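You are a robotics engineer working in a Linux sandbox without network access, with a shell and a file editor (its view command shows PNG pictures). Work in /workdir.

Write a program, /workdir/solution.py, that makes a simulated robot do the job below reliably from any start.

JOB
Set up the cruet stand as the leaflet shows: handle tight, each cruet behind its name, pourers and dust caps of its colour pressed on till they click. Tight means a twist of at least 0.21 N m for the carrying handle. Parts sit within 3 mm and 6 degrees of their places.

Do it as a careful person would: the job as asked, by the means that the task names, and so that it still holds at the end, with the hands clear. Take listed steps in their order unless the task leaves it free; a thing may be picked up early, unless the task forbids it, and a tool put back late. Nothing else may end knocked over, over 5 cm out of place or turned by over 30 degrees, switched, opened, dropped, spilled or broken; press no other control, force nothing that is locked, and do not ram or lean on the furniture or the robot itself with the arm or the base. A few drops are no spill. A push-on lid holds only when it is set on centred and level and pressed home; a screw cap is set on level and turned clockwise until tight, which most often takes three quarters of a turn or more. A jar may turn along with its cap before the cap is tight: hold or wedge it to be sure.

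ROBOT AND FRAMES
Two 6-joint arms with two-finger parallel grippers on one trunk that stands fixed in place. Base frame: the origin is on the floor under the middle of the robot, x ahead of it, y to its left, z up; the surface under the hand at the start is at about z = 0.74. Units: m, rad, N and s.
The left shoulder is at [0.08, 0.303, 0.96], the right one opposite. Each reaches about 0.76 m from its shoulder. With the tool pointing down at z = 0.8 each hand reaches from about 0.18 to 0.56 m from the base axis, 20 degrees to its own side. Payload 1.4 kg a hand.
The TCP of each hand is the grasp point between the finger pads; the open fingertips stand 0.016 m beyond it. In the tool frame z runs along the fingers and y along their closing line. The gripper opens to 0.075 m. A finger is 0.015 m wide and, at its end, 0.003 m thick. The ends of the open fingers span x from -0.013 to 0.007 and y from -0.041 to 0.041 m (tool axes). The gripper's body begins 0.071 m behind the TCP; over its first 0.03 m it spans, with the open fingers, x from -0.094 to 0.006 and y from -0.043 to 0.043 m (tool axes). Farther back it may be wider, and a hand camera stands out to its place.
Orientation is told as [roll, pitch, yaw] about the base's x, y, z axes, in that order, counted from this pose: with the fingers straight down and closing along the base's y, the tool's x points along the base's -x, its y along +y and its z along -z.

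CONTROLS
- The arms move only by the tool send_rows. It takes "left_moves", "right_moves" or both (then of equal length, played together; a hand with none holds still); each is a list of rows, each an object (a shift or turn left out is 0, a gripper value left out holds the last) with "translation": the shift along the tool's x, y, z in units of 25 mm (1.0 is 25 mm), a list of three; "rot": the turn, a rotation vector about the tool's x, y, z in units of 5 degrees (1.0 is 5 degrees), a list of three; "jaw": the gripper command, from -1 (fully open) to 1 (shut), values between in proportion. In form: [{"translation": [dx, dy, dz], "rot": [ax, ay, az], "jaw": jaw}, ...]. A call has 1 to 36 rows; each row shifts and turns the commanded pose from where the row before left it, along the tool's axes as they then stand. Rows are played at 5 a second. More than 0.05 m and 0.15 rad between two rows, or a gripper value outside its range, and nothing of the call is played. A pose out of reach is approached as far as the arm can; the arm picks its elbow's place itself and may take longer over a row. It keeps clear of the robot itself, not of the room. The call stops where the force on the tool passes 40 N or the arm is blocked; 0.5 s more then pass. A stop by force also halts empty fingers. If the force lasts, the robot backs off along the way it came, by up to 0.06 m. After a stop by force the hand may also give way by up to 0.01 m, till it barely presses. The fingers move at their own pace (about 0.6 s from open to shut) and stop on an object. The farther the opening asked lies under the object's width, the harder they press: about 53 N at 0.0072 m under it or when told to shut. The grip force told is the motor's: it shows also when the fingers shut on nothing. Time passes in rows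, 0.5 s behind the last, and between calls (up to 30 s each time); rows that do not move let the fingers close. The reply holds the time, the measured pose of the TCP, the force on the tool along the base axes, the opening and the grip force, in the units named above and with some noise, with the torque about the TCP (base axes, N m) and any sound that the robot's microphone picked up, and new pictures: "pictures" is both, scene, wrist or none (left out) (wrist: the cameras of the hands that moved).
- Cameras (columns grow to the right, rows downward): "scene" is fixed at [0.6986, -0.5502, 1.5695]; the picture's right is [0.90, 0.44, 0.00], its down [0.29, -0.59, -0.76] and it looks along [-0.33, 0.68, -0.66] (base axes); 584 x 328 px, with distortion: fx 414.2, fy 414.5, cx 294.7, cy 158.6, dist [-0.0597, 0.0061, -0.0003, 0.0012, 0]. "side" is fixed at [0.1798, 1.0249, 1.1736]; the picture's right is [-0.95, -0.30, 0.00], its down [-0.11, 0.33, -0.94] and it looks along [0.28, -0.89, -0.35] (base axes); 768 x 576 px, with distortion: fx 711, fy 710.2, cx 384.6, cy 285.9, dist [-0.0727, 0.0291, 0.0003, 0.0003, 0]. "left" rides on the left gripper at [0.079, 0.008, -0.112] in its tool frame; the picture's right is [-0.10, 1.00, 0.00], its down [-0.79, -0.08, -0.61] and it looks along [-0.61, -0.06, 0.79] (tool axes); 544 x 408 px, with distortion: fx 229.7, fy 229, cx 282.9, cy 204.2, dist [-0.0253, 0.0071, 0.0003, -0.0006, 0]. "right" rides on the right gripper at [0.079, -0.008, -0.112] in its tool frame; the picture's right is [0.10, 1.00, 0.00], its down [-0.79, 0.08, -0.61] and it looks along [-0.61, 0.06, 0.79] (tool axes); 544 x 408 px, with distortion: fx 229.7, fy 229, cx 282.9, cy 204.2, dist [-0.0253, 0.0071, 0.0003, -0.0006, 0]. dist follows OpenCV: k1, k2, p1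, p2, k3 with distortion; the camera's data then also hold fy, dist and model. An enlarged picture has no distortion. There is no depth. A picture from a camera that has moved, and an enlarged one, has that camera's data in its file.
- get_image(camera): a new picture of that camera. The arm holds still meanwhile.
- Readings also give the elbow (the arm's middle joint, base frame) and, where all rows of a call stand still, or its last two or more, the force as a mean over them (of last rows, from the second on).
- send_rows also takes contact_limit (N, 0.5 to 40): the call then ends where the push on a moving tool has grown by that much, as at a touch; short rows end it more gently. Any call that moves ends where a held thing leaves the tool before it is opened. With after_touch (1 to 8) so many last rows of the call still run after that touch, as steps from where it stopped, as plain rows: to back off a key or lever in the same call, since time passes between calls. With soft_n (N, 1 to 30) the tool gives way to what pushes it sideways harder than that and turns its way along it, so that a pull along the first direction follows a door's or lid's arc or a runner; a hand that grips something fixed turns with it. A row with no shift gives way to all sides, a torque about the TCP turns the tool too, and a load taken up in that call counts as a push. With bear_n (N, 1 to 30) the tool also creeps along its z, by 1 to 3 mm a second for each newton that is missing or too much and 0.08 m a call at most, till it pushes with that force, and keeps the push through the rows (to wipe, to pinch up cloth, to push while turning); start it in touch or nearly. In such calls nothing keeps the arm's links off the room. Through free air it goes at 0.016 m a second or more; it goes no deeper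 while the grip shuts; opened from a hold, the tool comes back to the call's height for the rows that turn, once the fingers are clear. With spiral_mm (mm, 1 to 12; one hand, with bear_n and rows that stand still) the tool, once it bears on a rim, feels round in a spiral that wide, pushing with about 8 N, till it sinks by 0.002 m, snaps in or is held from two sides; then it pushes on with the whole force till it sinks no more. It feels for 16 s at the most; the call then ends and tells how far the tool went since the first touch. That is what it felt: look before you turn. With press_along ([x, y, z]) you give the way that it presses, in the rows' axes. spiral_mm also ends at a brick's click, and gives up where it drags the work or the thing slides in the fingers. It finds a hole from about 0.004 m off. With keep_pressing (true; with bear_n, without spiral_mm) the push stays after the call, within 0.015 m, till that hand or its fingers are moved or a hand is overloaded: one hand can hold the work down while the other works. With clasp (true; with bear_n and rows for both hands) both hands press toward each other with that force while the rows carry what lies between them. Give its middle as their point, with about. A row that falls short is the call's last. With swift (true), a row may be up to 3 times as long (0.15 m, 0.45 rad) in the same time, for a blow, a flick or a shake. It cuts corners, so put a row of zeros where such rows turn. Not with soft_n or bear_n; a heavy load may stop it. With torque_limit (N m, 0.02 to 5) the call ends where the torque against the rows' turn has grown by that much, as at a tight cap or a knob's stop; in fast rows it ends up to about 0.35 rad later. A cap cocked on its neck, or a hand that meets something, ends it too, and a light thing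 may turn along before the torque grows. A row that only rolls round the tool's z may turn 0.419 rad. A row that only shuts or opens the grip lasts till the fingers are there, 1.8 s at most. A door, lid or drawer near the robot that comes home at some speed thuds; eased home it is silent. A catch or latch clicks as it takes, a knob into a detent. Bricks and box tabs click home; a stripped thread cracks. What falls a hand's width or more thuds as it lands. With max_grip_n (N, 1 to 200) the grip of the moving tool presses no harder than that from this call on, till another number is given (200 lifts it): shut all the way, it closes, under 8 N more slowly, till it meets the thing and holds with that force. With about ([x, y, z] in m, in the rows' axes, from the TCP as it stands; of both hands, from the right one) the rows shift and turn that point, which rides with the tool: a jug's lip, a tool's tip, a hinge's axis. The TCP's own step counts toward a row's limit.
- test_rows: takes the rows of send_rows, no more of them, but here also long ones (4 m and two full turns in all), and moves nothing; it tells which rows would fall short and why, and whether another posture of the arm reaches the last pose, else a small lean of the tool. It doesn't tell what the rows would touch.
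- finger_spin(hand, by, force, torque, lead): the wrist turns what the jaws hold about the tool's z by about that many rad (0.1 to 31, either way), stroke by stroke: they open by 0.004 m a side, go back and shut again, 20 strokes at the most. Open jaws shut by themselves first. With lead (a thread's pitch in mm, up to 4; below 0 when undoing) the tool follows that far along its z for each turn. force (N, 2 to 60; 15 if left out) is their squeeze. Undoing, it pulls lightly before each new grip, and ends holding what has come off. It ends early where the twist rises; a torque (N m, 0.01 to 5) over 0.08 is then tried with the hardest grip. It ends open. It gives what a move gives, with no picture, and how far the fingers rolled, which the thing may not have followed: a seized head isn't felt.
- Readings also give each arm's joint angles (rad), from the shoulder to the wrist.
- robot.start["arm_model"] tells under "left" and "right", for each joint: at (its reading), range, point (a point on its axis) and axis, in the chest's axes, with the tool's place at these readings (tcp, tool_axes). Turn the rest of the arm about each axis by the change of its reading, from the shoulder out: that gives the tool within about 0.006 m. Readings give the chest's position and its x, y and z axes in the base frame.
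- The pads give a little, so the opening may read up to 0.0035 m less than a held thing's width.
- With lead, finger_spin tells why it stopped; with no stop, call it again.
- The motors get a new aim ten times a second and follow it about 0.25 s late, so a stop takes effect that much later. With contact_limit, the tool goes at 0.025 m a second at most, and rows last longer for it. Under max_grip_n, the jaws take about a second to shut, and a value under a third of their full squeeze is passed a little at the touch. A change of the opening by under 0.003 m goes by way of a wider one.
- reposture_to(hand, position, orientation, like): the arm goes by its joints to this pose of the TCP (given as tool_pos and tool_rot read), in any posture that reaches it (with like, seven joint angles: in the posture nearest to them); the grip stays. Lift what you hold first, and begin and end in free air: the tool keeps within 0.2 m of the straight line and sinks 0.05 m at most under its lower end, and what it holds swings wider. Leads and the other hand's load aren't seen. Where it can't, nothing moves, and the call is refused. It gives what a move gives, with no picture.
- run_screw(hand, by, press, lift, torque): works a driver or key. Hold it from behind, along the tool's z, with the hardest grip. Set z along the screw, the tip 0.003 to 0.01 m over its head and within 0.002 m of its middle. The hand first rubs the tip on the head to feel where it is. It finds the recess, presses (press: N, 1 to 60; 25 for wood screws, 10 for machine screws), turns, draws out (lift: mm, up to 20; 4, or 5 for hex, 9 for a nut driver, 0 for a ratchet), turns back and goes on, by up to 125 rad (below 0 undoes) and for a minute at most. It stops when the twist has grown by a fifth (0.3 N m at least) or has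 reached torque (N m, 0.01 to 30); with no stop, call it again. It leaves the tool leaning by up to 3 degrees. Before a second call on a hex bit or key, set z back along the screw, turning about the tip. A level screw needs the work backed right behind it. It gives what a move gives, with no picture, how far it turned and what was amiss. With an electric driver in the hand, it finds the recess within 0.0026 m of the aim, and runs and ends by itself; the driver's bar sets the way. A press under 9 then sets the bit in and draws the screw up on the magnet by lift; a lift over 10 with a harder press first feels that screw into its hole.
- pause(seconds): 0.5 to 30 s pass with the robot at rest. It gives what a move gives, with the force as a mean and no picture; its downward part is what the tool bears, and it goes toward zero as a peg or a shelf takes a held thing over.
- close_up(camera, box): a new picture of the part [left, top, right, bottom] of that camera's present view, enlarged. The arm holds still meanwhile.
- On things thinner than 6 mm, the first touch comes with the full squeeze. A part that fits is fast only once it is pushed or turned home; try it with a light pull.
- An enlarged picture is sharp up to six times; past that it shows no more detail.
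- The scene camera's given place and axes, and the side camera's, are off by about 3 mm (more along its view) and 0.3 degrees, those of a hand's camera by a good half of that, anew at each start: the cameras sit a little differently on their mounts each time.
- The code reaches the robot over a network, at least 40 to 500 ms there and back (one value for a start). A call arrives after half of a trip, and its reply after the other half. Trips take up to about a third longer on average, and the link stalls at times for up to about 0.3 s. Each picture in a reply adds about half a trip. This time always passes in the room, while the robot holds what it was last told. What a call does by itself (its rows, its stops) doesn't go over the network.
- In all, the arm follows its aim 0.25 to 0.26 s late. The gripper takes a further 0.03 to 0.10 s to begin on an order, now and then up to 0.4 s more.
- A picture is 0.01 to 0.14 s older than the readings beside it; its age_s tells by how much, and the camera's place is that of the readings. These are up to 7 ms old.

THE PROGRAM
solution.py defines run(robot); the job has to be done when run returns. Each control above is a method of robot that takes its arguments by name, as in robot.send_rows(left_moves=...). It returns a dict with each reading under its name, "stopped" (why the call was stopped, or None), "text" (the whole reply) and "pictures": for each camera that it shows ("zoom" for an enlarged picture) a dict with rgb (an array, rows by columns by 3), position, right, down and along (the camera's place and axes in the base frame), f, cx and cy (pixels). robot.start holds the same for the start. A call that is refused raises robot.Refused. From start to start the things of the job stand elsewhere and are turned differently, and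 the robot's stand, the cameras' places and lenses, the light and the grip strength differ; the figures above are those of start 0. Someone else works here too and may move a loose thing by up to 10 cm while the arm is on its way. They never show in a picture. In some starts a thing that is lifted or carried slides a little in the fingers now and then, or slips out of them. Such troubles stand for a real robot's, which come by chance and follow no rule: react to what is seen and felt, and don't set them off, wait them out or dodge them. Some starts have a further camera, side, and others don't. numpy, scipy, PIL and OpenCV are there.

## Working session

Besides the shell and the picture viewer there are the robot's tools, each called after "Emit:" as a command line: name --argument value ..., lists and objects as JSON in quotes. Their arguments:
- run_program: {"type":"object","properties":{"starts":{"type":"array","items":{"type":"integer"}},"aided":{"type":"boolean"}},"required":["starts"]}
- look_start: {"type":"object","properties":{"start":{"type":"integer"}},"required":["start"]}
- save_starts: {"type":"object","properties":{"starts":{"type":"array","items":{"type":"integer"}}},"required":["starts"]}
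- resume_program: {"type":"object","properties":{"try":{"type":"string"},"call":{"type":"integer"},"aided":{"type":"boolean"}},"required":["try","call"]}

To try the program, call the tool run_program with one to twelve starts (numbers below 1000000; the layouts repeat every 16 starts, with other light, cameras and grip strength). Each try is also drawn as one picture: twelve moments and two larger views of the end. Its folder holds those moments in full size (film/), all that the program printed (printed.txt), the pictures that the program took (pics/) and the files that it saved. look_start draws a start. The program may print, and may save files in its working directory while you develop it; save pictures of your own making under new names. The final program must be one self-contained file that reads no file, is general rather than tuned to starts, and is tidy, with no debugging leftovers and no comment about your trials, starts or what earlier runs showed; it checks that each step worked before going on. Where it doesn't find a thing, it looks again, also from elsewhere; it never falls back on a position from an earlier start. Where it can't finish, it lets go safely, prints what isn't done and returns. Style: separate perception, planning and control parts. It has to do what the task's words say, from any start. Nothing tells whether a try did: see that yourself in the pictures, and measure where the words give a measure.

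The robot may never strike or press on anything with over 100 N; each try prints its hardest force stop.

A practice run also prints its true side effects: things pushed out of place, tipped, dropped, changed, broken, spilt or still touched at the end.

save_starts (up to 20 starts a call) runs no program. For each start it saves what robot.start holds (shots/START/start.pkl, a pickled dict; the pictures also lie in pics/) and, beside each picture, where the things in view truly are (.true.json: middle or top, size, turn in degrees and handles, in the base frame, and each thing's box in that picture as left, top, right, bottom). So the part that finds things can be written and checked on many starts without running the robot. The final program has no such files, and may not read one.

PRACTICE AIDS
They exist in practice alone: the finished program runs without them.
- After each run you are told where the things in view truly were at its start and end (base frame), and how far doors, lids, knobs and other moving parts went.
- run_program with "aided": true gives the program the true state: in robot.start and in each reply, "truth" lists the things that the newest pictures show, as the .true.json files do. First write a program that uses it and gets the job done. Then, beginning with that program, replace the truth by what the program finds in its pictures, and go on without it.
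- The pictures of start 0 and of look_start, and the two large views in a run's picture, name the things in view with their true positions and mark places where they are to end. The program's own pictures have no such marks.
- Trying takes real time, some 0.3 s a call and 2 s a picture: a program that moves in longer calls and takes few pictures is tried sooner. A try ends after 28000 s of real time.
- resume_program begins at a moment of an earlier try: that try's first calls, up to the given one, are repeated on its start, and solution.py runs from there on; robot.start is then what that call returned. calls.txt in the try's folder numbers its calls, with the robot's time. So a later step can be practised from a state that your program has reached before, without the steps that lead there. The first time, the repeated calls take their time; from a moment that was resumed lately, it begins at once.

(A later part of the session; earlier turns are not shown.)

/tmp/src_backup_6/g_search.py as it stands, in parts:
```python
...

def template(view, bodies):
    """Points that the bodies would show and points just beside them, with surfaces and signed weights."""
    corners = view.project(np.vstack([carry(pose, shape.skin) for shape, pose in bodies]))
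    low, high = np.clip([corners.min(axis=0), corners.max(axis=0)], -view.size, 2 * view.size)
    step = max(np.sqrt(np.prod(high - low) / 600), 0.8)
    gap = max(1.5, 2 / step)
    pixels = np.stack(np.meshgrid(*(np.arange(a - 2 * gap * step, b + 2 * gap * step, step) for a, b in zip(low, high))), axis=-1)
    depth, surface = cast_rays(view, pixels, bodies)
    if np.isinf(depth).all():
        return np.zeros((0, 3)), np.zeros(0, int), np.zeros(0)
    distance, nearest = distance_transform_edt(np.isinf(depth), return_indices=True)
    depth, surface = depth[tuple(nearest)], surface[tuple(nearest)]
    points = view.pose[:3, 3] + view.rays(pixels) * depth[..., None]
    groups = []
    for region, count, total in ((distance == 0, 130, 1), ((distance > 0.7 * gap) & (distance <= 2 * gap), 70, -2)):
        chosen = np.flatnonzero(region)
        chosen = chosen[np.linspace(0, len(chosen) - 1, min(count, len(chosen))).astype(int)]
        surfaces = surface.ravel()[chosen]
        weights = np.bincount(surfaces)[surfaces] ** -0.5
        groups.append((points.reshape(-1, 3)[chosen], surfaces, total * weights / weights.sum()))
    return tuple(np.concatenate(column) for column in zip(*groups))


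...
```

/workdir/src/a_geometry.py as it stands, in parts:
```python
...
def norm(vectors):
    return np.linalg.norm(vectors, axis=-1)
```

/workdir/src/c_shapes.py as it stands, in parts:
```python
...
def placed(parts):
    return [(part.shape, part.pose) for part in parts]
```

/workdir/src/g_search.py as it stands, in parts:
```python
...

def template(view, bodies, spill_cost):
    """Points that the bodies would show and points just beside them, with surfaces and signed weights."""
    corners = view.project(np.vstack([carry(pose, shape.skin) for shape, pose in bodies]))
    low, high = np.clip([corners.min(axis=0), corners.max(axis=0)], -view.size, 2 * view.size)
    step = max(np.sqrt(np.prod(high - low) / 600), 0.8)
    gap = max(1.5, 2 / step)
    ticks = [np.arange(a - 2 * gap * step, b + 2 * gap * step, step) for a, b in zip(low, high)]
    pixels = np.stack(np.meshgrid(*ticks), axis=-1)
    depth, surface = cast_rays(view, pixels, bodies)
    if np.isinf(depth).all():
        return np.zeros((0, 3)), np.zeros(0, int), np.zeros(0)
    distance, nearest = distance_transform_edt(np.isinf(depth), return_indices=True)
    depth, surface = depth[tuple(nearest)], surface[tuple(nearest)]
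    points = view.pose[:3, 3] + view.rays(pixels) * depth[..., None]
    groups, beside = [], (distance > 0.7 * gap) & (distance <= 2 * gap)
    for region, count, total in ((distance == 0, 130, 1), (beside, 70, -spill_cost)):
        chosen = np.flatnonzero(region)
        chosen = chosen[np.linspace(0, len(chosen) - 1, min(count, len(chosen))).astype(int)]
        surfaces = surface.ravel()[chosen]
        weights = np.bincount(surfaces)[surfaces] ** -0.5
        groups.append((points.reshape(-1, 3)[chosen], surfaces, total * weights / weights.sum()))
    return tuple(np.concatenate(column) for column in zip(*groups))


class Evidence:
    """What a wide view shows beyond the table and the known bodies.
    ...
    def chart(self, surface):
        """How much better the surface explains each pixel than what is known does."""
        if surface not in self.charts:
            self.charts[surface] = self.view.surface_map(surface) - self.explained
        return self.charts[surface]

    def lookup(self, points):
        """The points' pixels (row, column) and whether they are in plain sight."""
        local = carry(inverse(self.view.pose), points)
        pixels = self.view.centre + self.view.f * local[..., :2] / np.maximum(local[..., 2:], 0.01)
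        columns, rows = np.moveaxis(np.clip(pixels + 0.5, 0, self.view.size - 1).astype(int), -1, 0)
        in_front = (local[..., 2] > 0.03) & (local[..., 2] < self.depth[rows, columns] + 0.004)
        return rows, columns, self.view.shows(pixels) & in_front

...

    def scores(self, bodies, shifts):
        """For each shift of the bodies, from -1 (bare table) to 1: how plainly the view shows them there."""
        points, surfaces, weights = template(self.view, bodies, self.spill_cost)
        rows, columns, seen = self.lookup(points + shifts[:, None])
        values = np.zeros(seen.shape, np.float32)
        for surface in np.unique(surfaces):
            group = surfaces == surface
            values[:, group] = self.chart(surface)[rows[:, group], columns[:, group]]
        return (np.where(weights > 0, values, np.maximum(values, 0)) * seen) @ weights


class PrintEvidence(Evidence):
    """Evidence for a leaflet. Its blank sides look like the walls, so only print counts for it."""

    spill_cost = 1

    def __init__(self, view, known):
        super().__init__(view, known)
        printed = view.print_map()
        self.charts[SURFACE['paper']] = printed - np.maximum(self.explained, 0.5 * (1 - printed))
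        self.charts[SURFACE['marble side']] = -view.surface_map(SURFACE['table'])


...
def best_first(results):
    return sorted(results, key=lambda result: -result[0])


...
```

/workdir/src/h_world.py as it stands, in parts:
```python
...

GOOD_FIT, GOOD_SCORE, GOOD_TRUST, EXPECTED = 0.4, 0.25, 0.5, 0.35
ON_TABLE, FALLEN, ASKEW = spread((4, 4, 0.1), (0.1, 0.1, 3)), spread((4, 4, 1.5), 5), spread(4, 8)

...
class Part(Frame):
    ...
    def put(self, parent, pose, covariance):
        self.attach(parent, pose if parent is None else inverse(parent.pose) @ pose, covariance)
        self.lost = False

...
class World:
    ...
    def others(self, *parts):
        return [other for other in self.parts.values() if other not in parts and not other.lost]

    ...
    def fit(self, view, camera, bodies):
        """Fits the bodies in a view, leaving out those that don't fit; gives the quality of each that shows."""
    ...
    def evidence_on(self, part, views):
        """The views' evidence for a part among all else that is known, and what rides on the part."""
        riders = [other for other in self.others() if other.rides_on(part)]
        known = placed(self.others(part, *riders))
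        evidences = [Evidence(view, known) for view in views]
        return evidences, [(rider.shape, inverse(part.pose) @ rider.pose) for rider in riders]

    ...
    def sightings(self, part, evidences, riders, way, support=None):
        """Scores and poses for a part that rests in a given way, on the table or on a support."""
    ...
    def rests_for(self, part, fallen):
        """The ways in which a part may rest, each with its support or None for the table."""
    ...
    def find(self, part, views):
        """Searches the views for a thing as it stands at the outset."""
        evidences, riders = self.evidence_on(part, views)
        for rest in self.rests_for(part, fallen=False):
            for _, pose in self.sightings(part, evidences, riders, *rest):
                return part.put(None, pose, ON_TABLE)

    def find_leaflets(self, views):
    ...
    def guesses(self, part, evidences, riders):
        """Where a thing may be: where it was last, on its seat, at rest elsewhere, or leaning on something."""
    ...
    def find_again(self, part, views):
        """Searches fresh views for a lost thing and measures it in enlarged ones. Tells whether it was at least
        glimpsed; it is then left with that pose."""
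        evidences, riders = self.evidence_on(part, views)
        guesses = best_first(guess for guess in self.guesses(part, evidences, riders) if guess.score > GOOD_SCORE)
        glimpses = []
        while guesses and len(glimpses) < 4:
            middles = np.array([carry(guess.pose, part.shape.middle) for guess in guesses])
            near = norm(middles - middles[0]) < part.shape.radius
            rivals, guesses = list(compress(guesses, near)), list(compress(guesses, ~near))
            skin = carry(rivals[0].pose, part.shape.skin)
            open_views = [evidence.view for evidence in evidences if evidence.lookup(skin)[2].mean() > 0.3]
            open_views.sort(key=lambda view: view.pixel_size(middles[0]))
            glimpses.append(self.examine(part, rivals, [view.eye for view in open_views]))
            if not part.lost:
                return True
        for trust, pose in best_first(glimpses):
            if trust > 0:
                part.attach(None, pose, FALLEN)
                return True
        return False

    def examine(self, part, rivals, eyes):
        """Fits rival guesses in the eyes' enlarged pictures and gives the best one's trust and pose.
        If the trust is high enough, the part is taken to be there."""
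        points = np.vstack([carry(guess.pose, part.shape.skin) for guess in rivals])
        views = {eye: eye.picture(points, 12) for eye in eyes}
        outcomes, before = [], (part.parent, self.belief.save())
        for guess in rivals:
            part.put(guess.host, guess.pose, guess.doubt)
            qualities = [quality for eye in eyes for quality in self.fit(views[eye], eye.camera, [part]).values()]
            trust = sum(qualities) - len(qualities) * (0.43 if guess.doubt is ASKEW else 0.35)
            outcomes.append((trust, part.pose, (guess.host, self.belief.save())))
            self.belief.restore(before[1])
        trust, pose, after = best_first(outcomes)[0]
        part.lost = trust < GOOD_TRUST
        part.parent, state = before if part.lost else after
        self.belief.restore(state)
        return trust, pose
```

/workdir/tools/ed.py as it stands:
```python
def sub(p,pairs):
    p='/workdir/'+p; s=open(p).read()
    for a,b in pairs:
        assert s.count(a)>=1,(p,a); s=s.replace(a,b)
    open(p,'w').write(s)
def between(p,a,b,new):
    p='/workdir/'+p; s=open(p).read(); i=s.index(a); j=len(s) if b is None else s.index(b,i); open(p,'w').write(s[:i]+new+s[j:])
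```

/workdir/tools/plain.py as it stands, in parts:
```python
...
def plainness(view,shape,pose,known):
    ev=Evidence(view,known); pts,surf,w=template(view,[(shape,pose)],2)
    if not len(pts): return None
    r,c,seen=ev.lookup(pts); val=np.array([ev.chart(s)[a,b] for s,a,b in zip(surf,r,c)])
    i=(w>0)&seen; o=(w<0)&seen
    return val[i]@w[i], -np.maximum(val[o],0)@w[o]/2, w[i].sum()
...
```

```bash
cd /workdir/tools && grep -n "template(\|spill_cost" ../src/*.py | cut -c1-140; cat > /tmp/x.py <<'E'
from ed import *
sub('src/g_search.py',[("def template(view, bodies, spill_cost):","def template(view, bodies):"),
("(beside, 70, -spill_cost)","(beside, 70, -1)")])
between('src/g_search.py','    def scores(self','class PrintEvidence','''    def matches(self, bodies, shifts):
        """For each shift of the bodies: how much their colours show within their outline, and just outside it."""
        points, surfaces, weights = template(self.view, bodies)
        rows, columns, seen = self.lookup(points + shifts[:, None])
        values = np.zeros(seen.shape, np.float32)
        for surface in np.unique(surfaces):
            group = surfaces == surface
            values[:, group] = self.chart(surface)[rows[:, group], columns[:, group]]
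        return (values * seen) @ np.maximum(weights, 0), np.maximum(values * seen, 0) @ np.maximum(-weights, 0)

    def scores(self, bodies, shifts):
        """For each shift of the bodies, from -1 (bare table) to 1: how plainly the view shows them there."""
        inside, outside = self.matches(bodies, shifts)
        return inside - self.spill_cost * outside


''')
sub('src/h_world.py',[
('''        guesses = best_first(guess for guess in self.guesses(part, evidences, riders) if guess.score > GOOD_SCORE)
''','''        guesses = [guess for guess in self.guesses(part, evidences, riders) if guess.score > GOOD_SCORE]
        guesses.sort(key=lambda guess: STRAY_COST * norm(guess.pose[:3, 3] - part.position) - guess.score)
'''),
('''            qualities = [quality for eye in eyes for quality in self.fit(views[eye], eye.camera, [part]).values()]
''','''            qualities = [quality - 1.5 * max(self.spill(part, views[eye]) - 0.1, 0)
                         for eye in eyes for quality in self.fit(views[eye], eye.camera, [part]).values()]
'''),
('''    def examine(self, part, rivals, eyes):''','''    def spill(self, part, view):
        """The share of the part's surroundings that has its colours. Much of it gives away a larger look-alike."""
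        known = placed([*self.others(part), *self.robot_parts])
        return Evidence(view, known).matches(placed([part]), np.zeros((1, 3)))[1][0]

    def examine(self, part, rivals, eyes):'''),
("GOOD_FIT, GOOD_SCORE, GOOD_TRUST, EXPECTED = 0.4, 0.25, 0.5, 0.35\n","GOOD_FIT, GOOD_SCORE, CLEAR_SCORE, GOOD_TRUST = 0.4, 0.25, 1.1, 0.5\nEXPECTED, STRAY_COST = 0.35, 1.0  # score for being in an expected place, and against each metre from the last one\n"),
('''        """Searches the views for a thing as it stands at the outset."""
        evidences, riders = self.evidence_on(part, views)
        for rest in self.rests_for(part, fallen=False):
            for _, pose in self.sightings(part, evidences, riders, *rest):
                return part.put(None, pose, ON_TABLE)
''','''        """Searches the views for a thing as it stands at the outset. Unless it shows clearly, it stays lost."""
        evidences, riders = self.evidence_on(part, views)
        for rest in self.rests_for(part, fallen=False):
            for score, pose in self.sightings(part, evidences, riders, *rest):
                if score > CLEAR_SCORE:
                    return part.put(None, pose, ON_TABLE)
''')])
sub('tools/plain.py',[("template(view,[(shape,pose)],2)","template(view,[(shape,pose)])"),("@w[o]/2","@w[o]")])
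E
PYTHONPATH=. python /tmp/x.py; (OMP_NUM_THREADS=1 OPENBLAS_NUM_THREADS=1 python sv.py $(cd ../runs; ls -d 025_* 021_*) > /tmp/sv1.txt 2>&1 &) ; OMP_NUM_THREADS=1 OPENBLAS_NUM_THREADS=1 python sv.py $(cd ../runs; ls -d 016_* 027_start80 027_start13) > /tmp/sv2.txt 2>&1; sleep 45; cat /tmp/sv1.txt /tmp/sv2.txt | python -c "
import sys,re,collections,numpy as np
D=collections.defaultdict(list);n=0
for l in sys.stdin:
    r=re.findall(r'(\w+) (-?[\d.]+)/(-?[\d.]+)',l); n+=bool(r)
    if not r: print(l.strip()[:100])
    for k,t,o in r: D[k].append((float(t),float(o)))
print(n)
for k,v in D.items(): v=np.array(v); print(k,'true lowest',np.sort(v[:,0])[:5],'others highest',np.sort(v[:,1])[-4:])"
```

```text
../src/g_search.py:10:def template(view, bodies, spill_cost):
../src/g_search.py:25:    for region, count, total in ((distance == 0, 130, 1), (beside, 70, -spill_cost)):
../src/g_search.py:36:    spill_cost: how much a thing's colour just outside its outline counts against it."""
../src/g_search.py:38:    spill_cost = 2
../src/g_search.py:72:        points, surfaces, weights = template(self.view, bodies, self.spill_cost)
../src/g_search.py:84:    spill_cost = 1
Traceback (most recent call last):
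File "/workdir/tools/sv.py", line 36, in <module>
replay(run,hook); print(run,' '.join(out),flush=True)
~~~~~~^^^^^^^^^^
File "/workdir/tools/sv.py", line 20, in replay
try: job.survey()
~~~~~~~~~~^^
File "/workdir/src/l_scout.py", line 69, in survey
views = self.find_base()
File "/workdir/src/l_scout.py", line 49, in find_base
views = [world.wide_view(eye) for eye in world.eyes]
~~~~~~~~~~~~~~~^^^^^
File "/workdir/src/h_world.py", line 114, in wide_view
view = eye.picture()
File "/workdir/src/k_hand.py", line 66, in picture
view = View(reply['pictures'][self.name if points is None else 'zoom'], self.lens.cast)
~~~~~~~~~~~~~~~~~^^^^^^^^^^^^^^^^^^^^^^^^^^^^^^^^^^^^^^^^^
KeyError: 'side'
016_start63
13
rra true lowest [2.1 2.3 2.3 3.5 3.7] others highest [0.5 0.6 0.9 1.6]
ggu true lowest [1.9 2.2 2.5 2.6 2.7] others highest [0.5 0.7 0.7 0.8]
hha true lowest [0.8 0.8 1.1 1.3 1.7] others highest [-0.8 -0.4 -0.1  0.2]
gcr true lowest [1.9 2.5 2.7 3.4 3.8] others highest [-0.1 -0.1 -0.   0.7]
rcr true lowest [2.7 3.1 3.2 3.6 3.7] others highest [0.  0.1 0.1 0.3]
gpo true lowest [0.8 1.  1.2 1.3 1.4] others highest [-9.  -3.3 -2.4 -0.2]
rpo true lowest [0.5 0.7 0.9 1.5 1.6] others highest [-9.  -9.  -2.5 -0.4]
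gca true lowest [1.4 2.3 2.6 2.6 2.6] others highest [0.5 0.7 0.8 0.9]
rca true lowest [2.2 2.3 2.3 2.4 2.6] others highest [0.2 0.2 0.2 0.3]
```

```bash
cd /workdir; ls; cat build.sh; diff -r old/src_4 src | head -200
```

```text
__pycache__
build.sh
leaf
old
pics
runs
shots
solution.py
src
start0
tools
v
#!/bin/bash
# build.sh EXP : development build ; build.sh final : the clean program
cd /workdir
if [ "$1" = final ]; then cat src/0_head.py src/[a-z]_*.py > solution.py; else cat src/0_head.py src/[a-z]_*.py src/dev.py src/$1.py > solution.py; fi
python -m py_compile solution.py
diff -r old/src_4/g_search.py src/g_search.py
10c10
< def template(view, bodies, spill_cost):
---
> def template(view, bodies):
25c25
<     for region, count, total in ((distance == 0, 130, 1), (beside, 70, -spill_cost)):
---
>     for region, count, total in ((distance == 0, 130, 1), (beside, 70, -1)):
70,72c70,72
<     def scores(self, bodies, shifts):
<         """For each shift of the bodies, from -1 (bare table) to 1: how plainly the view shows them there."""
<         points, surfaces, weights = template(self.view, bodies, self.spill_cost)
---
>     def matches(self, bodies, shifts):
>         """For each shift of the bodies: how much their colours show within their outline, and just outside it."""
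>         points, surfaces, weights = template(self.view, bodies)
78c78,83
<         return (np.where(weights > 0, values, np.maximum(values, 0)) * seen) @ weights
---
>         return (values * seen) @ np.maximum(weights, 0), np.maximum(values * seen, 0) @ np.maximum(-weights, 0)
> 
>     def scores(self, bodies, shifts):
>         """For each shift of the bodies, from -1 (bare table) to 1: how plainly the view shows them there."""
>         inside, outside = self.matches(bodies, shifts)
>         return inside - self.spill_cost * outside
diff -r old/src_4/h_world.py src/h_world.py
7c7,8
< GOOD_FIT, GOOD_SCORE, GOOD_TRUST, EXPECTED = 0.4, 0.25, 0.5, 0.35
---
> GOOD_FIT, GOOD_SCORE, CLEAR_SCORE, GOOD_TRUST = 0.4, 0.25, 1.1, 0.5
> EXPECTED, STRAY_COST = 0.35, 1.0  # score for being in an expected place, and against each metre from the last one
162c163
<         """Searches the views for a thing as it stands at the outset."""
---
>         """Searches the views for a thing as it stands at the outset. Unless it shows clearly, it stays lost."""
165,166c166,168
<             for _, pose in self.sightings(part, evidences, riders, *rest):
<                 return part.put(None, pose, ON_TABLE)
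---
>             for score, pose in self.sightings(part, evidences, riders, *rest):
>                 if score > CLEAR_SCORE:
>                     return part.put(None, pose, ON_TABLE)
205c207,208
<         guesses = best_first(guess for guess in self.guesses(part, evidences, riders) if guess.score > GOOD_SCORE)
---
>         guesses = [guess for guess in self.guesses(part, evidences, riders) if guess.score > GOOD_SCORE]
>         guesses.sort(key=lambda guess: STRAY_COST * norm(guess.pose[:3, 3] - part.position) - guess.score)
222a226,230
>     def spill(self, part, view):
>         """The share of the part's surroundings that has its colours. Much of it gives away a larger look-alike."""
>         known = placed([*self.others(part), *self.robot_parts])
>         return Evidence(view, known).matches(placed([part]), np.zeros((1, 3)))[1][0]
> 
231c239,240
<             qualities = [quality for eye in eyes for quality in self.fit(views[eye], eye.camera, [part]).values()]
---
>             qualities = [quality - 1.5 * max(self.spill(part, views[eye]) - 0.1, 0)
>                          for eye in eyes for quality in self.fit(views[eye], eye.camera, [part]).values()]
Only in src: survey.py
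```

```bash
cd /workdir; wc -l src/*; cat src/h_world.py
```

```text
    25 src/0_head.py
    94 src/a_geometry.py
    60 src/b_arm.py
   200 src/c_shapes.py
   199 src/d_parts.py
   102 src/dev.py
    47 src/drops.py
   167 src/e_view.py
   219 src/f_belief.py
     4 src/full.py
   185 src/g_search.py
   248 src/h_world.py
    75 src/i_seats.py
   347 src/j_plan.py
   225 src/k_hand.py
   134 src/l_scout.py
   353 src/m_job.py
    23 src/n_run.py
     5 src/noside.py
     3 src/survey.py
  2715 total


# ======================================================================================
# Perception: what is known of the table
# ======================================================================================

GOOD_FIT, GOOD_SCORE, CLEAR_SCORE, GOOD_TRUST = 0.4, 0.25, 1.1, 0.5
EXPECTED, STRAY_COST = 0.35, 1.0  # score for being in an expected place, and against each metre from the last one
ON_TABLE, FALLEN, ASKEW = spread((4, 4, 0.1), (0.1, 0.1, 3)), spread((4, 4, 1.5), 5), spread(4, 8)

Guess = namedtuple('Guess', 'score pose host doubt')


class Part(Frame):
    """A thing on the table. It is lost until a picture has shown it; fast: clicked on or screwed tight."""

    def __init__(self, belief, name):
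        self.name, self.kind, self.lost, self.fast = name, KINDS[name], True, False
        self.is_leaflet, self.origin, self.width, self.failed_grasps = 'leaflet' in name, None, None, []
        super().__init__(belief, None, np.eye(4), ON_TABLE, self.kind.shape)

    @property
    def skin(self):
        return carry(self.pose, self.shape.skin)

    @property
    def grip(self):
        """How it is held, while it is."""
        return Grip(inverse(self.local), self.width)

    def put(self, parent, pose, covariance):
        self.attach(parent, pose if parent is None else inverse(parent.pose) @ pose, covariance)
        self.lost = False

    def lies_under(self, part, pose):
        """Whether the middle of a part at that pose is over this thing."""
        middle = carry(inverse(self.pose) @ pose, part.shape.middle)
        return np.all((middle > self.shape.low)[:2] & (middle < self.shape.high)[:2])

    def rides_on(self, frame):
        return self.parent is frame or isinstance(self.parent, Part) and self.parent.rides_on(frame)


class World:
    """The parts and their seats, and the eyes that measure them: the fixed cameras and the hands."""

    def __init__(self, belief, hands, fixed_eyes):
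        self.belief, self.hands, self.eyes = belief, hands, fixed_eyes + hands
        self.parts = {name: Part(belief, name) for name in KINDS}
        self.base, self.seats, self.table = self.parts['base'], plan_seats(self.parts), None
        self.trunk = Frame(belief, None, np.eye(4), spread(0, 0), TRUNK)

    @property
    def robot_parts(self):
        return [self.trunk, *(hand.tool for hand in self.hands)]

    def others(self, *parts):
        return [other for other in self.parts.values() if other not in parts and not other.lost]

    def missing(self):
        return [part for part in self.parts.values() if part.lost and not part.is_leaflet]

    def fit(self, view, camera, bodies):
        """Fits the bodies in a view, leaving out those that don't fit; gives the quality of each that shows."""
        scenery, qualities = [*self.others(), *self.robot_parts], {}
        while bodies:
            saved = self.belief.save()
            found = fit_view(self.belief, view, camera, bodies, scenery)
            qualities.update(found)
            if min(found.values(), default=1) >= GOOD_FIT:
                break
            self.belief.restore(saved)
            bodies = [body for body in found if found[body] > min(found.values())]
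        view.pose = camera.pose
        return qualities

    def enlarged_view(self, eye, body, points):
        middle = points.mean(axis=0)
        doubt = np.sqrt(np.trace(self.belief.doubt(body, eye.camera, middle)))
        return eye.picture(points, 6 + 1.5 * doubt * eye.lens.f / norm(middle - eye.camera.position))

    def sees(self, eye, part):
        """Measures a part in an enlarged picture; tells whether it is there."""
        return self.fit(self.enlarged_view(eye, part, part.skin), eye.camera, [part]).get(part, 0) >= GOOD_FIT

    def track(self, eyes, bodies, points):
        """Measures bodies that may have shifted, in each eye's enlarged picture of the points.

        Tells for each whether it fits in any picture; None if it shows in none."""
        seen = dict.fromkeys(bodies)
        for body in bodies:
            held = any(body is hand.load for hand in self.hands)
            body.loosen(spread(0.5, 0.6) if held else spread(*body.kind.play))
        for eye in eyes:
            view, before = self.enlarged_view(eye, bodies[0], points), self.belief.save()
            found = self.fit(view, eye.camera, bodies)
            strays = [body for body in found if found[body] < GOOD_FIT and not seen[body]]
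            if strays:
                after = self.belief.save()
                self.belief.restore(before)
                for body in strays:
                    body.loosen(spread((5, 5, 0), (0, 0, 4)) if body.parent is None else spread(4, 6))
                again = self.fit(view, eye.camera, bodies)
                caught = any(again.get(body, 0) >= GOOD_FIT for body in strays)
                if caught and sum(again.values()) > sum(found.values()) + 0.15:
                    found = again
                else:
                    self.belief.restore(after)
            seen.update({body: bool(seen[body]) or quality >= GOOD_FIT for body, quality in found.items()})
        return seen

    def wide_view(self, eye):
        """A whole picture, with the depth at which the arms block it."""
        view = eye.picture()
        pixels = view.coarse_pixels(4)
        blind = np.minimum(cast_rays(view, pixels, placed(self.robot_parts))[0], 9)
        for hand in self.hands:
            balls = arm_balls(hand, hand.tool.pose[None])[0]
            for ball, radius, depth in zip(balls, BALL_RADII, carry(inverse(view.pose), balls)[:, 2]):
                if hand is not eye and depth > radius:
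                    covered = norm(pixels - view.project(ball)) < view.f * radius / depth
                    blind[covered] = np.minimum(blind[covered], depth)
        view.eye, view.blind = eye, view.enlarged(cv2.erode(blind, np.ones((3, 3))))
        return view

    def evidence_on(self, part, views):
        """The views' evidence for a part among all else that is known, and what rides on the part."""
        riders = [other for other in self.others() if other.rides_on(part)]
        known = placed(self.others(part, *riders))
        evidences = [Evidence(view, known) for view in views]
        return evidences, [(rider.shape, inverse(part.pose) @ rider.pose) for rider in riders]

    def has_moved(self, part, views):
        """Whether the views show bare table in the part's place, or show the part beside it."""
        evidences, _ = self.evidence_on(part, views)
        shifts = grid((-20, -20), (20, 20), 1) * 0.006
        scores = sum(evidence.scores([(part.shape, part.pose)], shifts) for evidence in evidences)
        here = scores[norm(shifts) < 0.009].max()
        return here < -0.2 or scores.max() > max(here, 0) + GOOD_SCORE

    def sightings(self, part, evidences, riders, way, support=None):
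        """Scores and poses for a part that rests in a given way, on the table or on a support."""
        rest, area = part.kind.rests[way], SEARCH_AREA
        if support is not None:
            area = support.position[:2] + [[-0.09], [0.09]]
            rest = rest if way == 'in the rack' else raised(rest, carry(support.pose, support.kind.mark)[2] - TABLE_Z)
        found = search(evidences, part.kind, rest, area, riders)
        return [(score, pose) for score, pose in found
                if score > GOOD_SCORE and (support is None or support.lies_under(part, pose))]

    def rests_for(self, part, fallen):
        """The ways in which a part may rest, each with its support or None for the table."""
        rack = self.parts['rack']
        supports = [self.parts[name] for name in ('base', 'guard', 'rack') if fallen and part in self.seats]
        for way in part.kind.rests:
            if way == 'in the rack':
                yield from [(way, rack)] * (not rack.lost)
            elif way != 'lying' or fallen:
                yield way, None
                yield from ((way, support) for support in supports if support is not part and not support.lost)

    def find(self, part, views):
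        """Searches the views for a thing as it stands at the outset. Unless it shows clearly, it stays lost."""
        evidences, riders = self.evidence_on(part, views)
        for rest in self.rests_for(part, fallen=False):
            for score, pose in self.sightings(part, evidences, riders, *rest):
                if score > CLEAR_SCORE:
                    return part.put(None, pose, ON_TABLE)

    def find_leaflets(self, views):
        """Searches the views for the leaflet, and then for the other one, which stands next to it in line."""
        first, second = self.parts['leaflet'], self.parts['other leaflet']
        first.lost = second.lost = True

        def poses(leaflet, yaw):
            evidences = [PrintEvidence(view, placed(self.others())) for view in views]
            found = search(evidences, leaflet.kind, spin(yaw) @ leaflet.kind.rests['standing'])
            return [pose for score, pose in found if score > 0]

        for pose in poses(first, 0)[:1]:
            first.put(None, pose, ON_TABLE)
            for other in poses(second, yaw_of(pose)):
                if second.lost and np.all(np.abs((inverse(pose) @ other)[:2, 3]) < (0.8, 0.12)):
                    second.put(None, other, ON_TABLE)

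    def guesses(self, part, evidences, riders):
        """Where a thing may be: where it was last, on its seat, at rest elsewhere, or leaning on something."""
        score = lambda pose: sum(evidence.scores([(part.shape, pose)], np.zeros((1, 3)))[0] for evidence in evidences)
        yield Guess(score(part.pose) + EXPECTED, part.pose, part.parent, FALLEN)
        seat, supports = self.seats.get(part), placed(self.others(part, self.parts['other leaflet']))
        if seat is not None and not seat.host.lost:
            pose = max((raised(seat.pose, height) for height in np.arange(0, seat.depth + 0.003, 0.003)), key=score)
            yield Guess(score(pose) + EXPECTED, pose, seat.host, FALLEN)
        for rest in self.rests_for(part, fallen=True):
            for plainness, pose in self.sightings(part, evidences, riders, *rest):
                yield Guess(plainness, pose, None, ON_TABLE if lean_of(pose) < 0.5 else FALLEN)
                if lean_of(pose) > 0.5:
                    yield Guess(plainness, turned_about(carry(pose, part.shape.middle), np.pi, pose), None, FALLEN)
        for place in traces(evidences, part.kind, supports) if seat is not None and supports else ():
            for plainness, pose in search_askew(evidences, part.kind, place)[:3]:
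                yield Guess(plainness, pose, None, ASKEW)

    def find_again(self, part, views):
        """Searches fresh views for a lost thing and measures it in enlarged ones. Tells whether it was at least
        glimpsed; it is then left with that pose."""
        evidences, riders = self.evidence_on(part, views)
        guesses = [guess for guess in self.guesses(part, evidences, riders) if guess.score > GOOD_SCORE]
        guesses.sort(key=lambda guess: STRAY_COST * norm(guess.pose[:3, 3] - part.position) - guess.score)
        glimpses = []
        while guesses and len(glimpses) < 4:
            middles = np.array([carry(guess.pose, part.shape.middle) for guess in guesses])
            near = norm(middles - middles[0]) < part.shape.radius
            rivals, guesses = list(compress(guesses, near)), list(compress(guesses, ~near))
            skin = carry(rivals[0].pose, part.shape.skin)
            open_views = [evidence.view for evidence in evidences if evidence.lookup(skin)[2].mean() > 0.3]
            open_views.sort(key=lambda view: view.pixel_size(middles[0]))
            glimpses.append(self.examine(part, rivals, [view.eye for view in open_views]))
            if not part.lost:
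                return True
        for trust, pose in best_first(glimpses):
            if trust > 0:
                part.attach(None, pose, FALLEN)
                return True
        return False

    def spill(self, part, view):
        """The share of the part's surroundings that has its colours. Much of it gives away a larger look-alike."""
        known = placed([*self.others(part), *self.robot_parts])
        return Evidence(view, known).matches(placed([part]), np.zeros((1, 3)))[1][0]

    def examine(self, part, rivals, eyes):
        """Fits rival guesses in the eyes' enlarged pictures and gives the best one's trust and pose.
        If the trust is high enough, the part is taken to be there."""
        points = np.vstack([carry(guess.pose, part.shape.skin) for guess in rivals])
        views = {eye: eye.picture(points, 12) for eye in eyes}
        outcomes, before = [], (part.parent, self.belief.save())
        for guess in rivals:
            part.put(guess.host, guess.pose, guess.doubt)
            qualities = [quality - 1.5 * max(self.spill(part, views[eye]) - 0.1, 0)
                         for eye in eyes for quality in self.fit(views[eye], eye.camera, [part]).values()]
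            trust = sum(qualities) - len(qualities) * (0.43 if guess.doubt is ASKEW else 0.35)
            outcomes.append((trust, part.pose, (guess.host, self.belief.save())))
            self.belief.restore(before[1])
        trust, pose, after = best_first(outcomes)[0]
        part.lost = trust < GOOD_TRUST
        part.parent, state = before if part.lost else after
        self.belief.restore(state)
        return trust, pose
```

```bash
cd /workdir; cat src/l_scout.py; cat tools/sv.py; cat src/survey.py; cat src/drops.py
```

```text
# ======================================================================================
# The job: getting about and looking round
# ======================================================================================

# Places high over the near edge of the table to look from: reach, turn toward the middle, tilt.
STATIONS = [(0.24, 0.3, 0.25), (0.3, 0.7, 0.15), (0.3, -0.2, 0.4), (0.2, 0.0, 0.2)]


class Scout:
    """Moves the hands about without touching anything, and finds things with them."""

    def __init__(self, world):
        self.world, self.rng, self.surveyed, self.searched = world, np.random.default_rng(0), False, set()

    def room(self, hand):
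        return Room(hand, self.world.others(hand.load), hand.opening, hand.load, [hand.other.tool.pose])

    def travel(self, hand, goal):
        route = None if goal is None else plan_route(self.room(hand), hand.tool.pose, goal, self.rng)
        if route is None:
            raise Setback('the %s hand has no free way' % hand.name)
        for corner in route:
            hand.move(corner)

    def try_travel(self, hand, goal):
        """A journey that is worth making but that the job can do without."""
        route = None if goal is None else plan_route(self.room(hand), hand.tool.pose, goal, self.rng)
        for corner in route if route is not None and span(hand, hand.tool.pose, goal) > 0.01 else ():
            hand.move(corner)

    def make_way(self, hand, working_poses):
        self.try_travel(hand, plan_retreat(hand, working_poses))

    def go_to_stations(self, station):
        reach, inward, tilt = station
        for hand in self.world.hands:
            azimuth = -np.sign(hand.root.position[1]) * inward
            position = hand.root.position + rot_z(azimuth) @ (reach, 0, 0.06)
            if hand.load is None:
                self.try_travel(hand, pose_of(position, tool_rotation(azimuth, tilt)))

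    def find_base(self):
        """Finds the base in whichever camera shows it best; gives the views, placed relative to it."""
        world, base = self.world, self.world.base
        for station in STATIONS:
            self.go_to_stations(station)
            views = [world.wide_view(eye) for eye in world.eyes]
            found = {view: search([Evidence(view, [])], base.kind, base.kind.rests['standing'])[0] for view in views}
            for view in sorted(views, key=lambda view: -found[view][0]):
                if found[view][0] > GOOD_SCORE and base.lost:
                    base.put(None, found[view][1], spread((30, 30, 0.1), (0.05, 0.05, 5)))
                    base.lost = world.fit(view, view.eye.camera, [base]).get(base, 0) < GOOD_FIT
            if not base.lost:
                break
        else:
            raise Setback('the base is nowhere to be seen')
        views = [view for view in views
                 if found[view][0] > GOOD_SCORE and world.sees(view.eye, base) or view.eye not in world.hands]
        return {view: inverse(base.pose) @ view.eye.camera.pose for view in views}

    def survey(self):
        """Finds everything on the table, and meanwhile learns from the base how each arm truly stands."""
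        world, base = self.world, self.world.base
        for hand in world.hands:
            fingers = carry(hand.tool.pose, [[0, y, z] for y in (-0.05, 0.05) for z in (-0.03, 0.02)])
            world.fit(world.enlarged_view(hand, hand.tool, fingers), hand.camera, [hand.tool])
        views = self.find_base()

        def aligned_views():
            for view, on_base in views.items():
                view.pose = base.pose @ on_base
            return list(views)

        world.find_leaflets(aligned_views())
        for hand in world.hands:
            self.make_way(hand.other, [pose_of(base.position + UP * 0.22, tool_rotation(0, 0))])
            tried, measured = [hand.camera.position], sum(view.eye is hand for view in views)
            while measured < 3 and len(tried) < 6:
                self.try_travel(hand, plan_view(hand, base, world.others(), tried))
                tried.append(hand.camera.position)
                if world.sees(hand, base):
                    views[world.wide_view(hand)] = inverse(base.pose) @ hand.camera.pose
                    measured += 1
        world.find_leaflets(aligned_views())
        for name in ('rack', *ORDER):
            world.find(world.parts[name], list(views))
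        world.table = np.array([part.position for part in world.others() if part is not world.parts['other leaflet']])
        self.surveyed = True
        self.look_round(fresh=False)

    def suspects(self, eyes):
        """The loose things that the eyes' whole pictures do not show in their places."""
        world = self.world
        views = [world.wide_view(eye) for eye in eyes]
        loose = [part for part in world.others() if part.parent is None and not part.is_leaflet]
        return [part for part in loose if world.has_moved(part, views)]

    def check_places(self, hand):
        """Makes sure from where the hand is that no loose thing has been moved. A suspect is looked at enlarged;
        one that has just been searched for and found again is believed to be there."""
        suspects = [part for part in self.suspects([hand]) if part not in self.searched]
        moved = [part for part in suspects if self.world.track([hand], [part], part.skin)[part] is False]
        for part in moved:
            part.lost = True
            self.searched.add(part)
        if moved:
            raise Setback('the %s is not where it was' % moved[0].name)

    def search_for_lost(self):
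        """Searches fresh views for all that is lost; gives the things that were only glimpsed."""
        world = self.world
        views = [world.wide_view(eye) for eye in world.eyes]
        return [part for part in world.missing() if world.find_again(part, views) and part.lost]

    def look_closer(self, part):
        for hand in self.world.hands:
            if hand.load is None:
                self.try_travel(hand, plan_view(hand, part, self.world.others(), [hand.camera.position]))

    def look_round(self, fresh=True):
        """Searches for all that is lost: from where the cameras are, then from one station after another."""
        for part in self.suspects(self.world.eyes) if fresh else ():
            part.lost = True
        for station in [None, *STATIONS]:
            if not self.world.missing():
                return
            if station is not None:
                self.go_to_stations(station)
            for part in self.search_for_lost():
                if part.lost:
                    self.look_closer(part)
                    self.search_for_lost()
# replays the survey of logged runs offline and lists, for each part, the candidates' scores (true one marked *)
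from lib import *
import pickle
class Done(BaseException): pass
def replay(run,hook):
    L=pickle.load(open(f'/workdir/runs/{run}/log.pkl','rb'))[:60]
    T=truths(L)[-1]; T={**T,**truths(L)[12]}
    class R:
        start=L[0][2]; i=0
        class Refused(Exception): pass
        def __getattr__(s,n):
            def f(**k):
                R.i+=1
                if R.i>=len(L) or L[R.i][0]!=n: raise Done
                return dict(L[R.i][2])
            return f
    job=Job(connect(R())); f0=World.find
    def find(s,part,views): hook(s,part,views,T); f0(s,part,views)
    World.find=find; Job.look_round=lambda *a,**k:None
    try: job.survey()
    except Done: return None
    finally: World.find=f0
    return job
if __name__=='__main__':
  for run in sys.argv[1:]:
    out=[]
    def hook(w,part,views,T):
        ev,rid=w.evidence_on(part,views); tp=truth_pose(T,part.name)
        rest=next(w.rests_for(part,False)); area=SEARCH_AREA if rest[1] is None else rest[1].position[:2]+[[-.09],[.09]]
        res=search(ev,part.kind,part.kind.rests[rest[0]],area)
        good=[tp is not None and norm((p[:3,3]-tp[:3,3])[:2])<.02 for s,p in res]
        t=max([s for (s,p),g in zip(res,good) if g],default=-9); o=max([s for (s,p),g in zip(res,good) if not g],default=-9)
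        out.append(f"{part.name[0]+part.name.split()[-1][:2]} {t:.1f}/{o:.1f}")
        if os.environ.get('V') and part.name=='green cap':
            for s,p in res: print(round(s,2),p[:3,3].round(3),[(e.view.eye.name,round(float(e.scores([(part.shape,p)],np.zeros((1,3)))[0]),2)) for e in ev])
    replay(run,hook); print(run,' '.join(out),flush=True)
def main(robot):
    spy(); job=Job(connect(robot)); job.survey()
run=harness(main)


# ---- deliberate drops, to practise recovery
import zlib
final_run=run
DROP={'rows':None,'inject':False,'todo':set()}
def main(rb):
    spy(); rng=np.random.default_rng(zlib.crc32(rb.start['pictures']['scene']['rgb'].tobytes()))
    DROP['todo']={n for n in ORDER if rng.random()<(0.3 if n=='guard' else 0.6)}
    lift0=Job.lift
    def lift(s,h,p):
        lift0(s,h,p)
        if p.name in DROP['todo']: DROP['todo'].discard(p.name); DROP['rows']=int(rng.integers(0,7))
    Job.lift=lift
    call0=Eye.call
    def call(s,control,**k):
        if DROP['inject'] and control=='send_rows':
            DROP['inject']=False; rows=k[s.name+'_moves']; rows[min(1,len(rows)-1)]['jaw']=float(1-2*(s.opening+.012)/.075)
        return call0(s,control,**k)
    Eye.call=call
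    drive0=Hand.drive
    def drive(s,path,*a,**k):
        if DROP['rows'] is not None and s.load is not None:
            n=DROP['rows']
            if a or k: DROP['rows']=None
            elif len(path)<=n: DROP['rows']-=len(path)
            else:
                DROP['rows']=None
                if n: drive0(s,path[:n])
                DROP['inject']=True; p=s.load; drive0(s,path[n:n+4]); s.grip(0); RB.pause(seconds=1.5); RB.get_image(camera='scene')
                t=RB.truth.get(TRUE_NAMES[p.name]); dbg('DROPPED',p.name,'from',np.round(p.position,3),'to',t['centre'],t['yaw'],t['tilt'],s.sounds[-20:])
                raise Setback('the held thing left the tool (deliberate)')
        return drive0(s,path,*a,**k)
    Hand.drive=drive
    def assemble(s):
        for part,seat in s.world.seats.items():
            if (seat.host is s.world.base or s.world.seats[seat.host].holds(seat.host)) and not getattr(part,'given_up',0):
                s.mount(part); s.withdraw(); part.given_up=not seat.holds(part)
                if part.given_up:
                    t=RB.truth.get(TRUE_NAMES[part.name]); dbg('GIVEN UP',part.name,t['centre'],t['yaw'],t['tilt'])
                    if part.name=='guard': return
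    Job.assemble=assemble
    miss0=World.missing
    World.missing=lambda s:[p for p in miss0(s) if not getattr(p,'given_up',0)]
    globals()['ROUNDS']=1
    final_run(rb)
run=harness(main)
```

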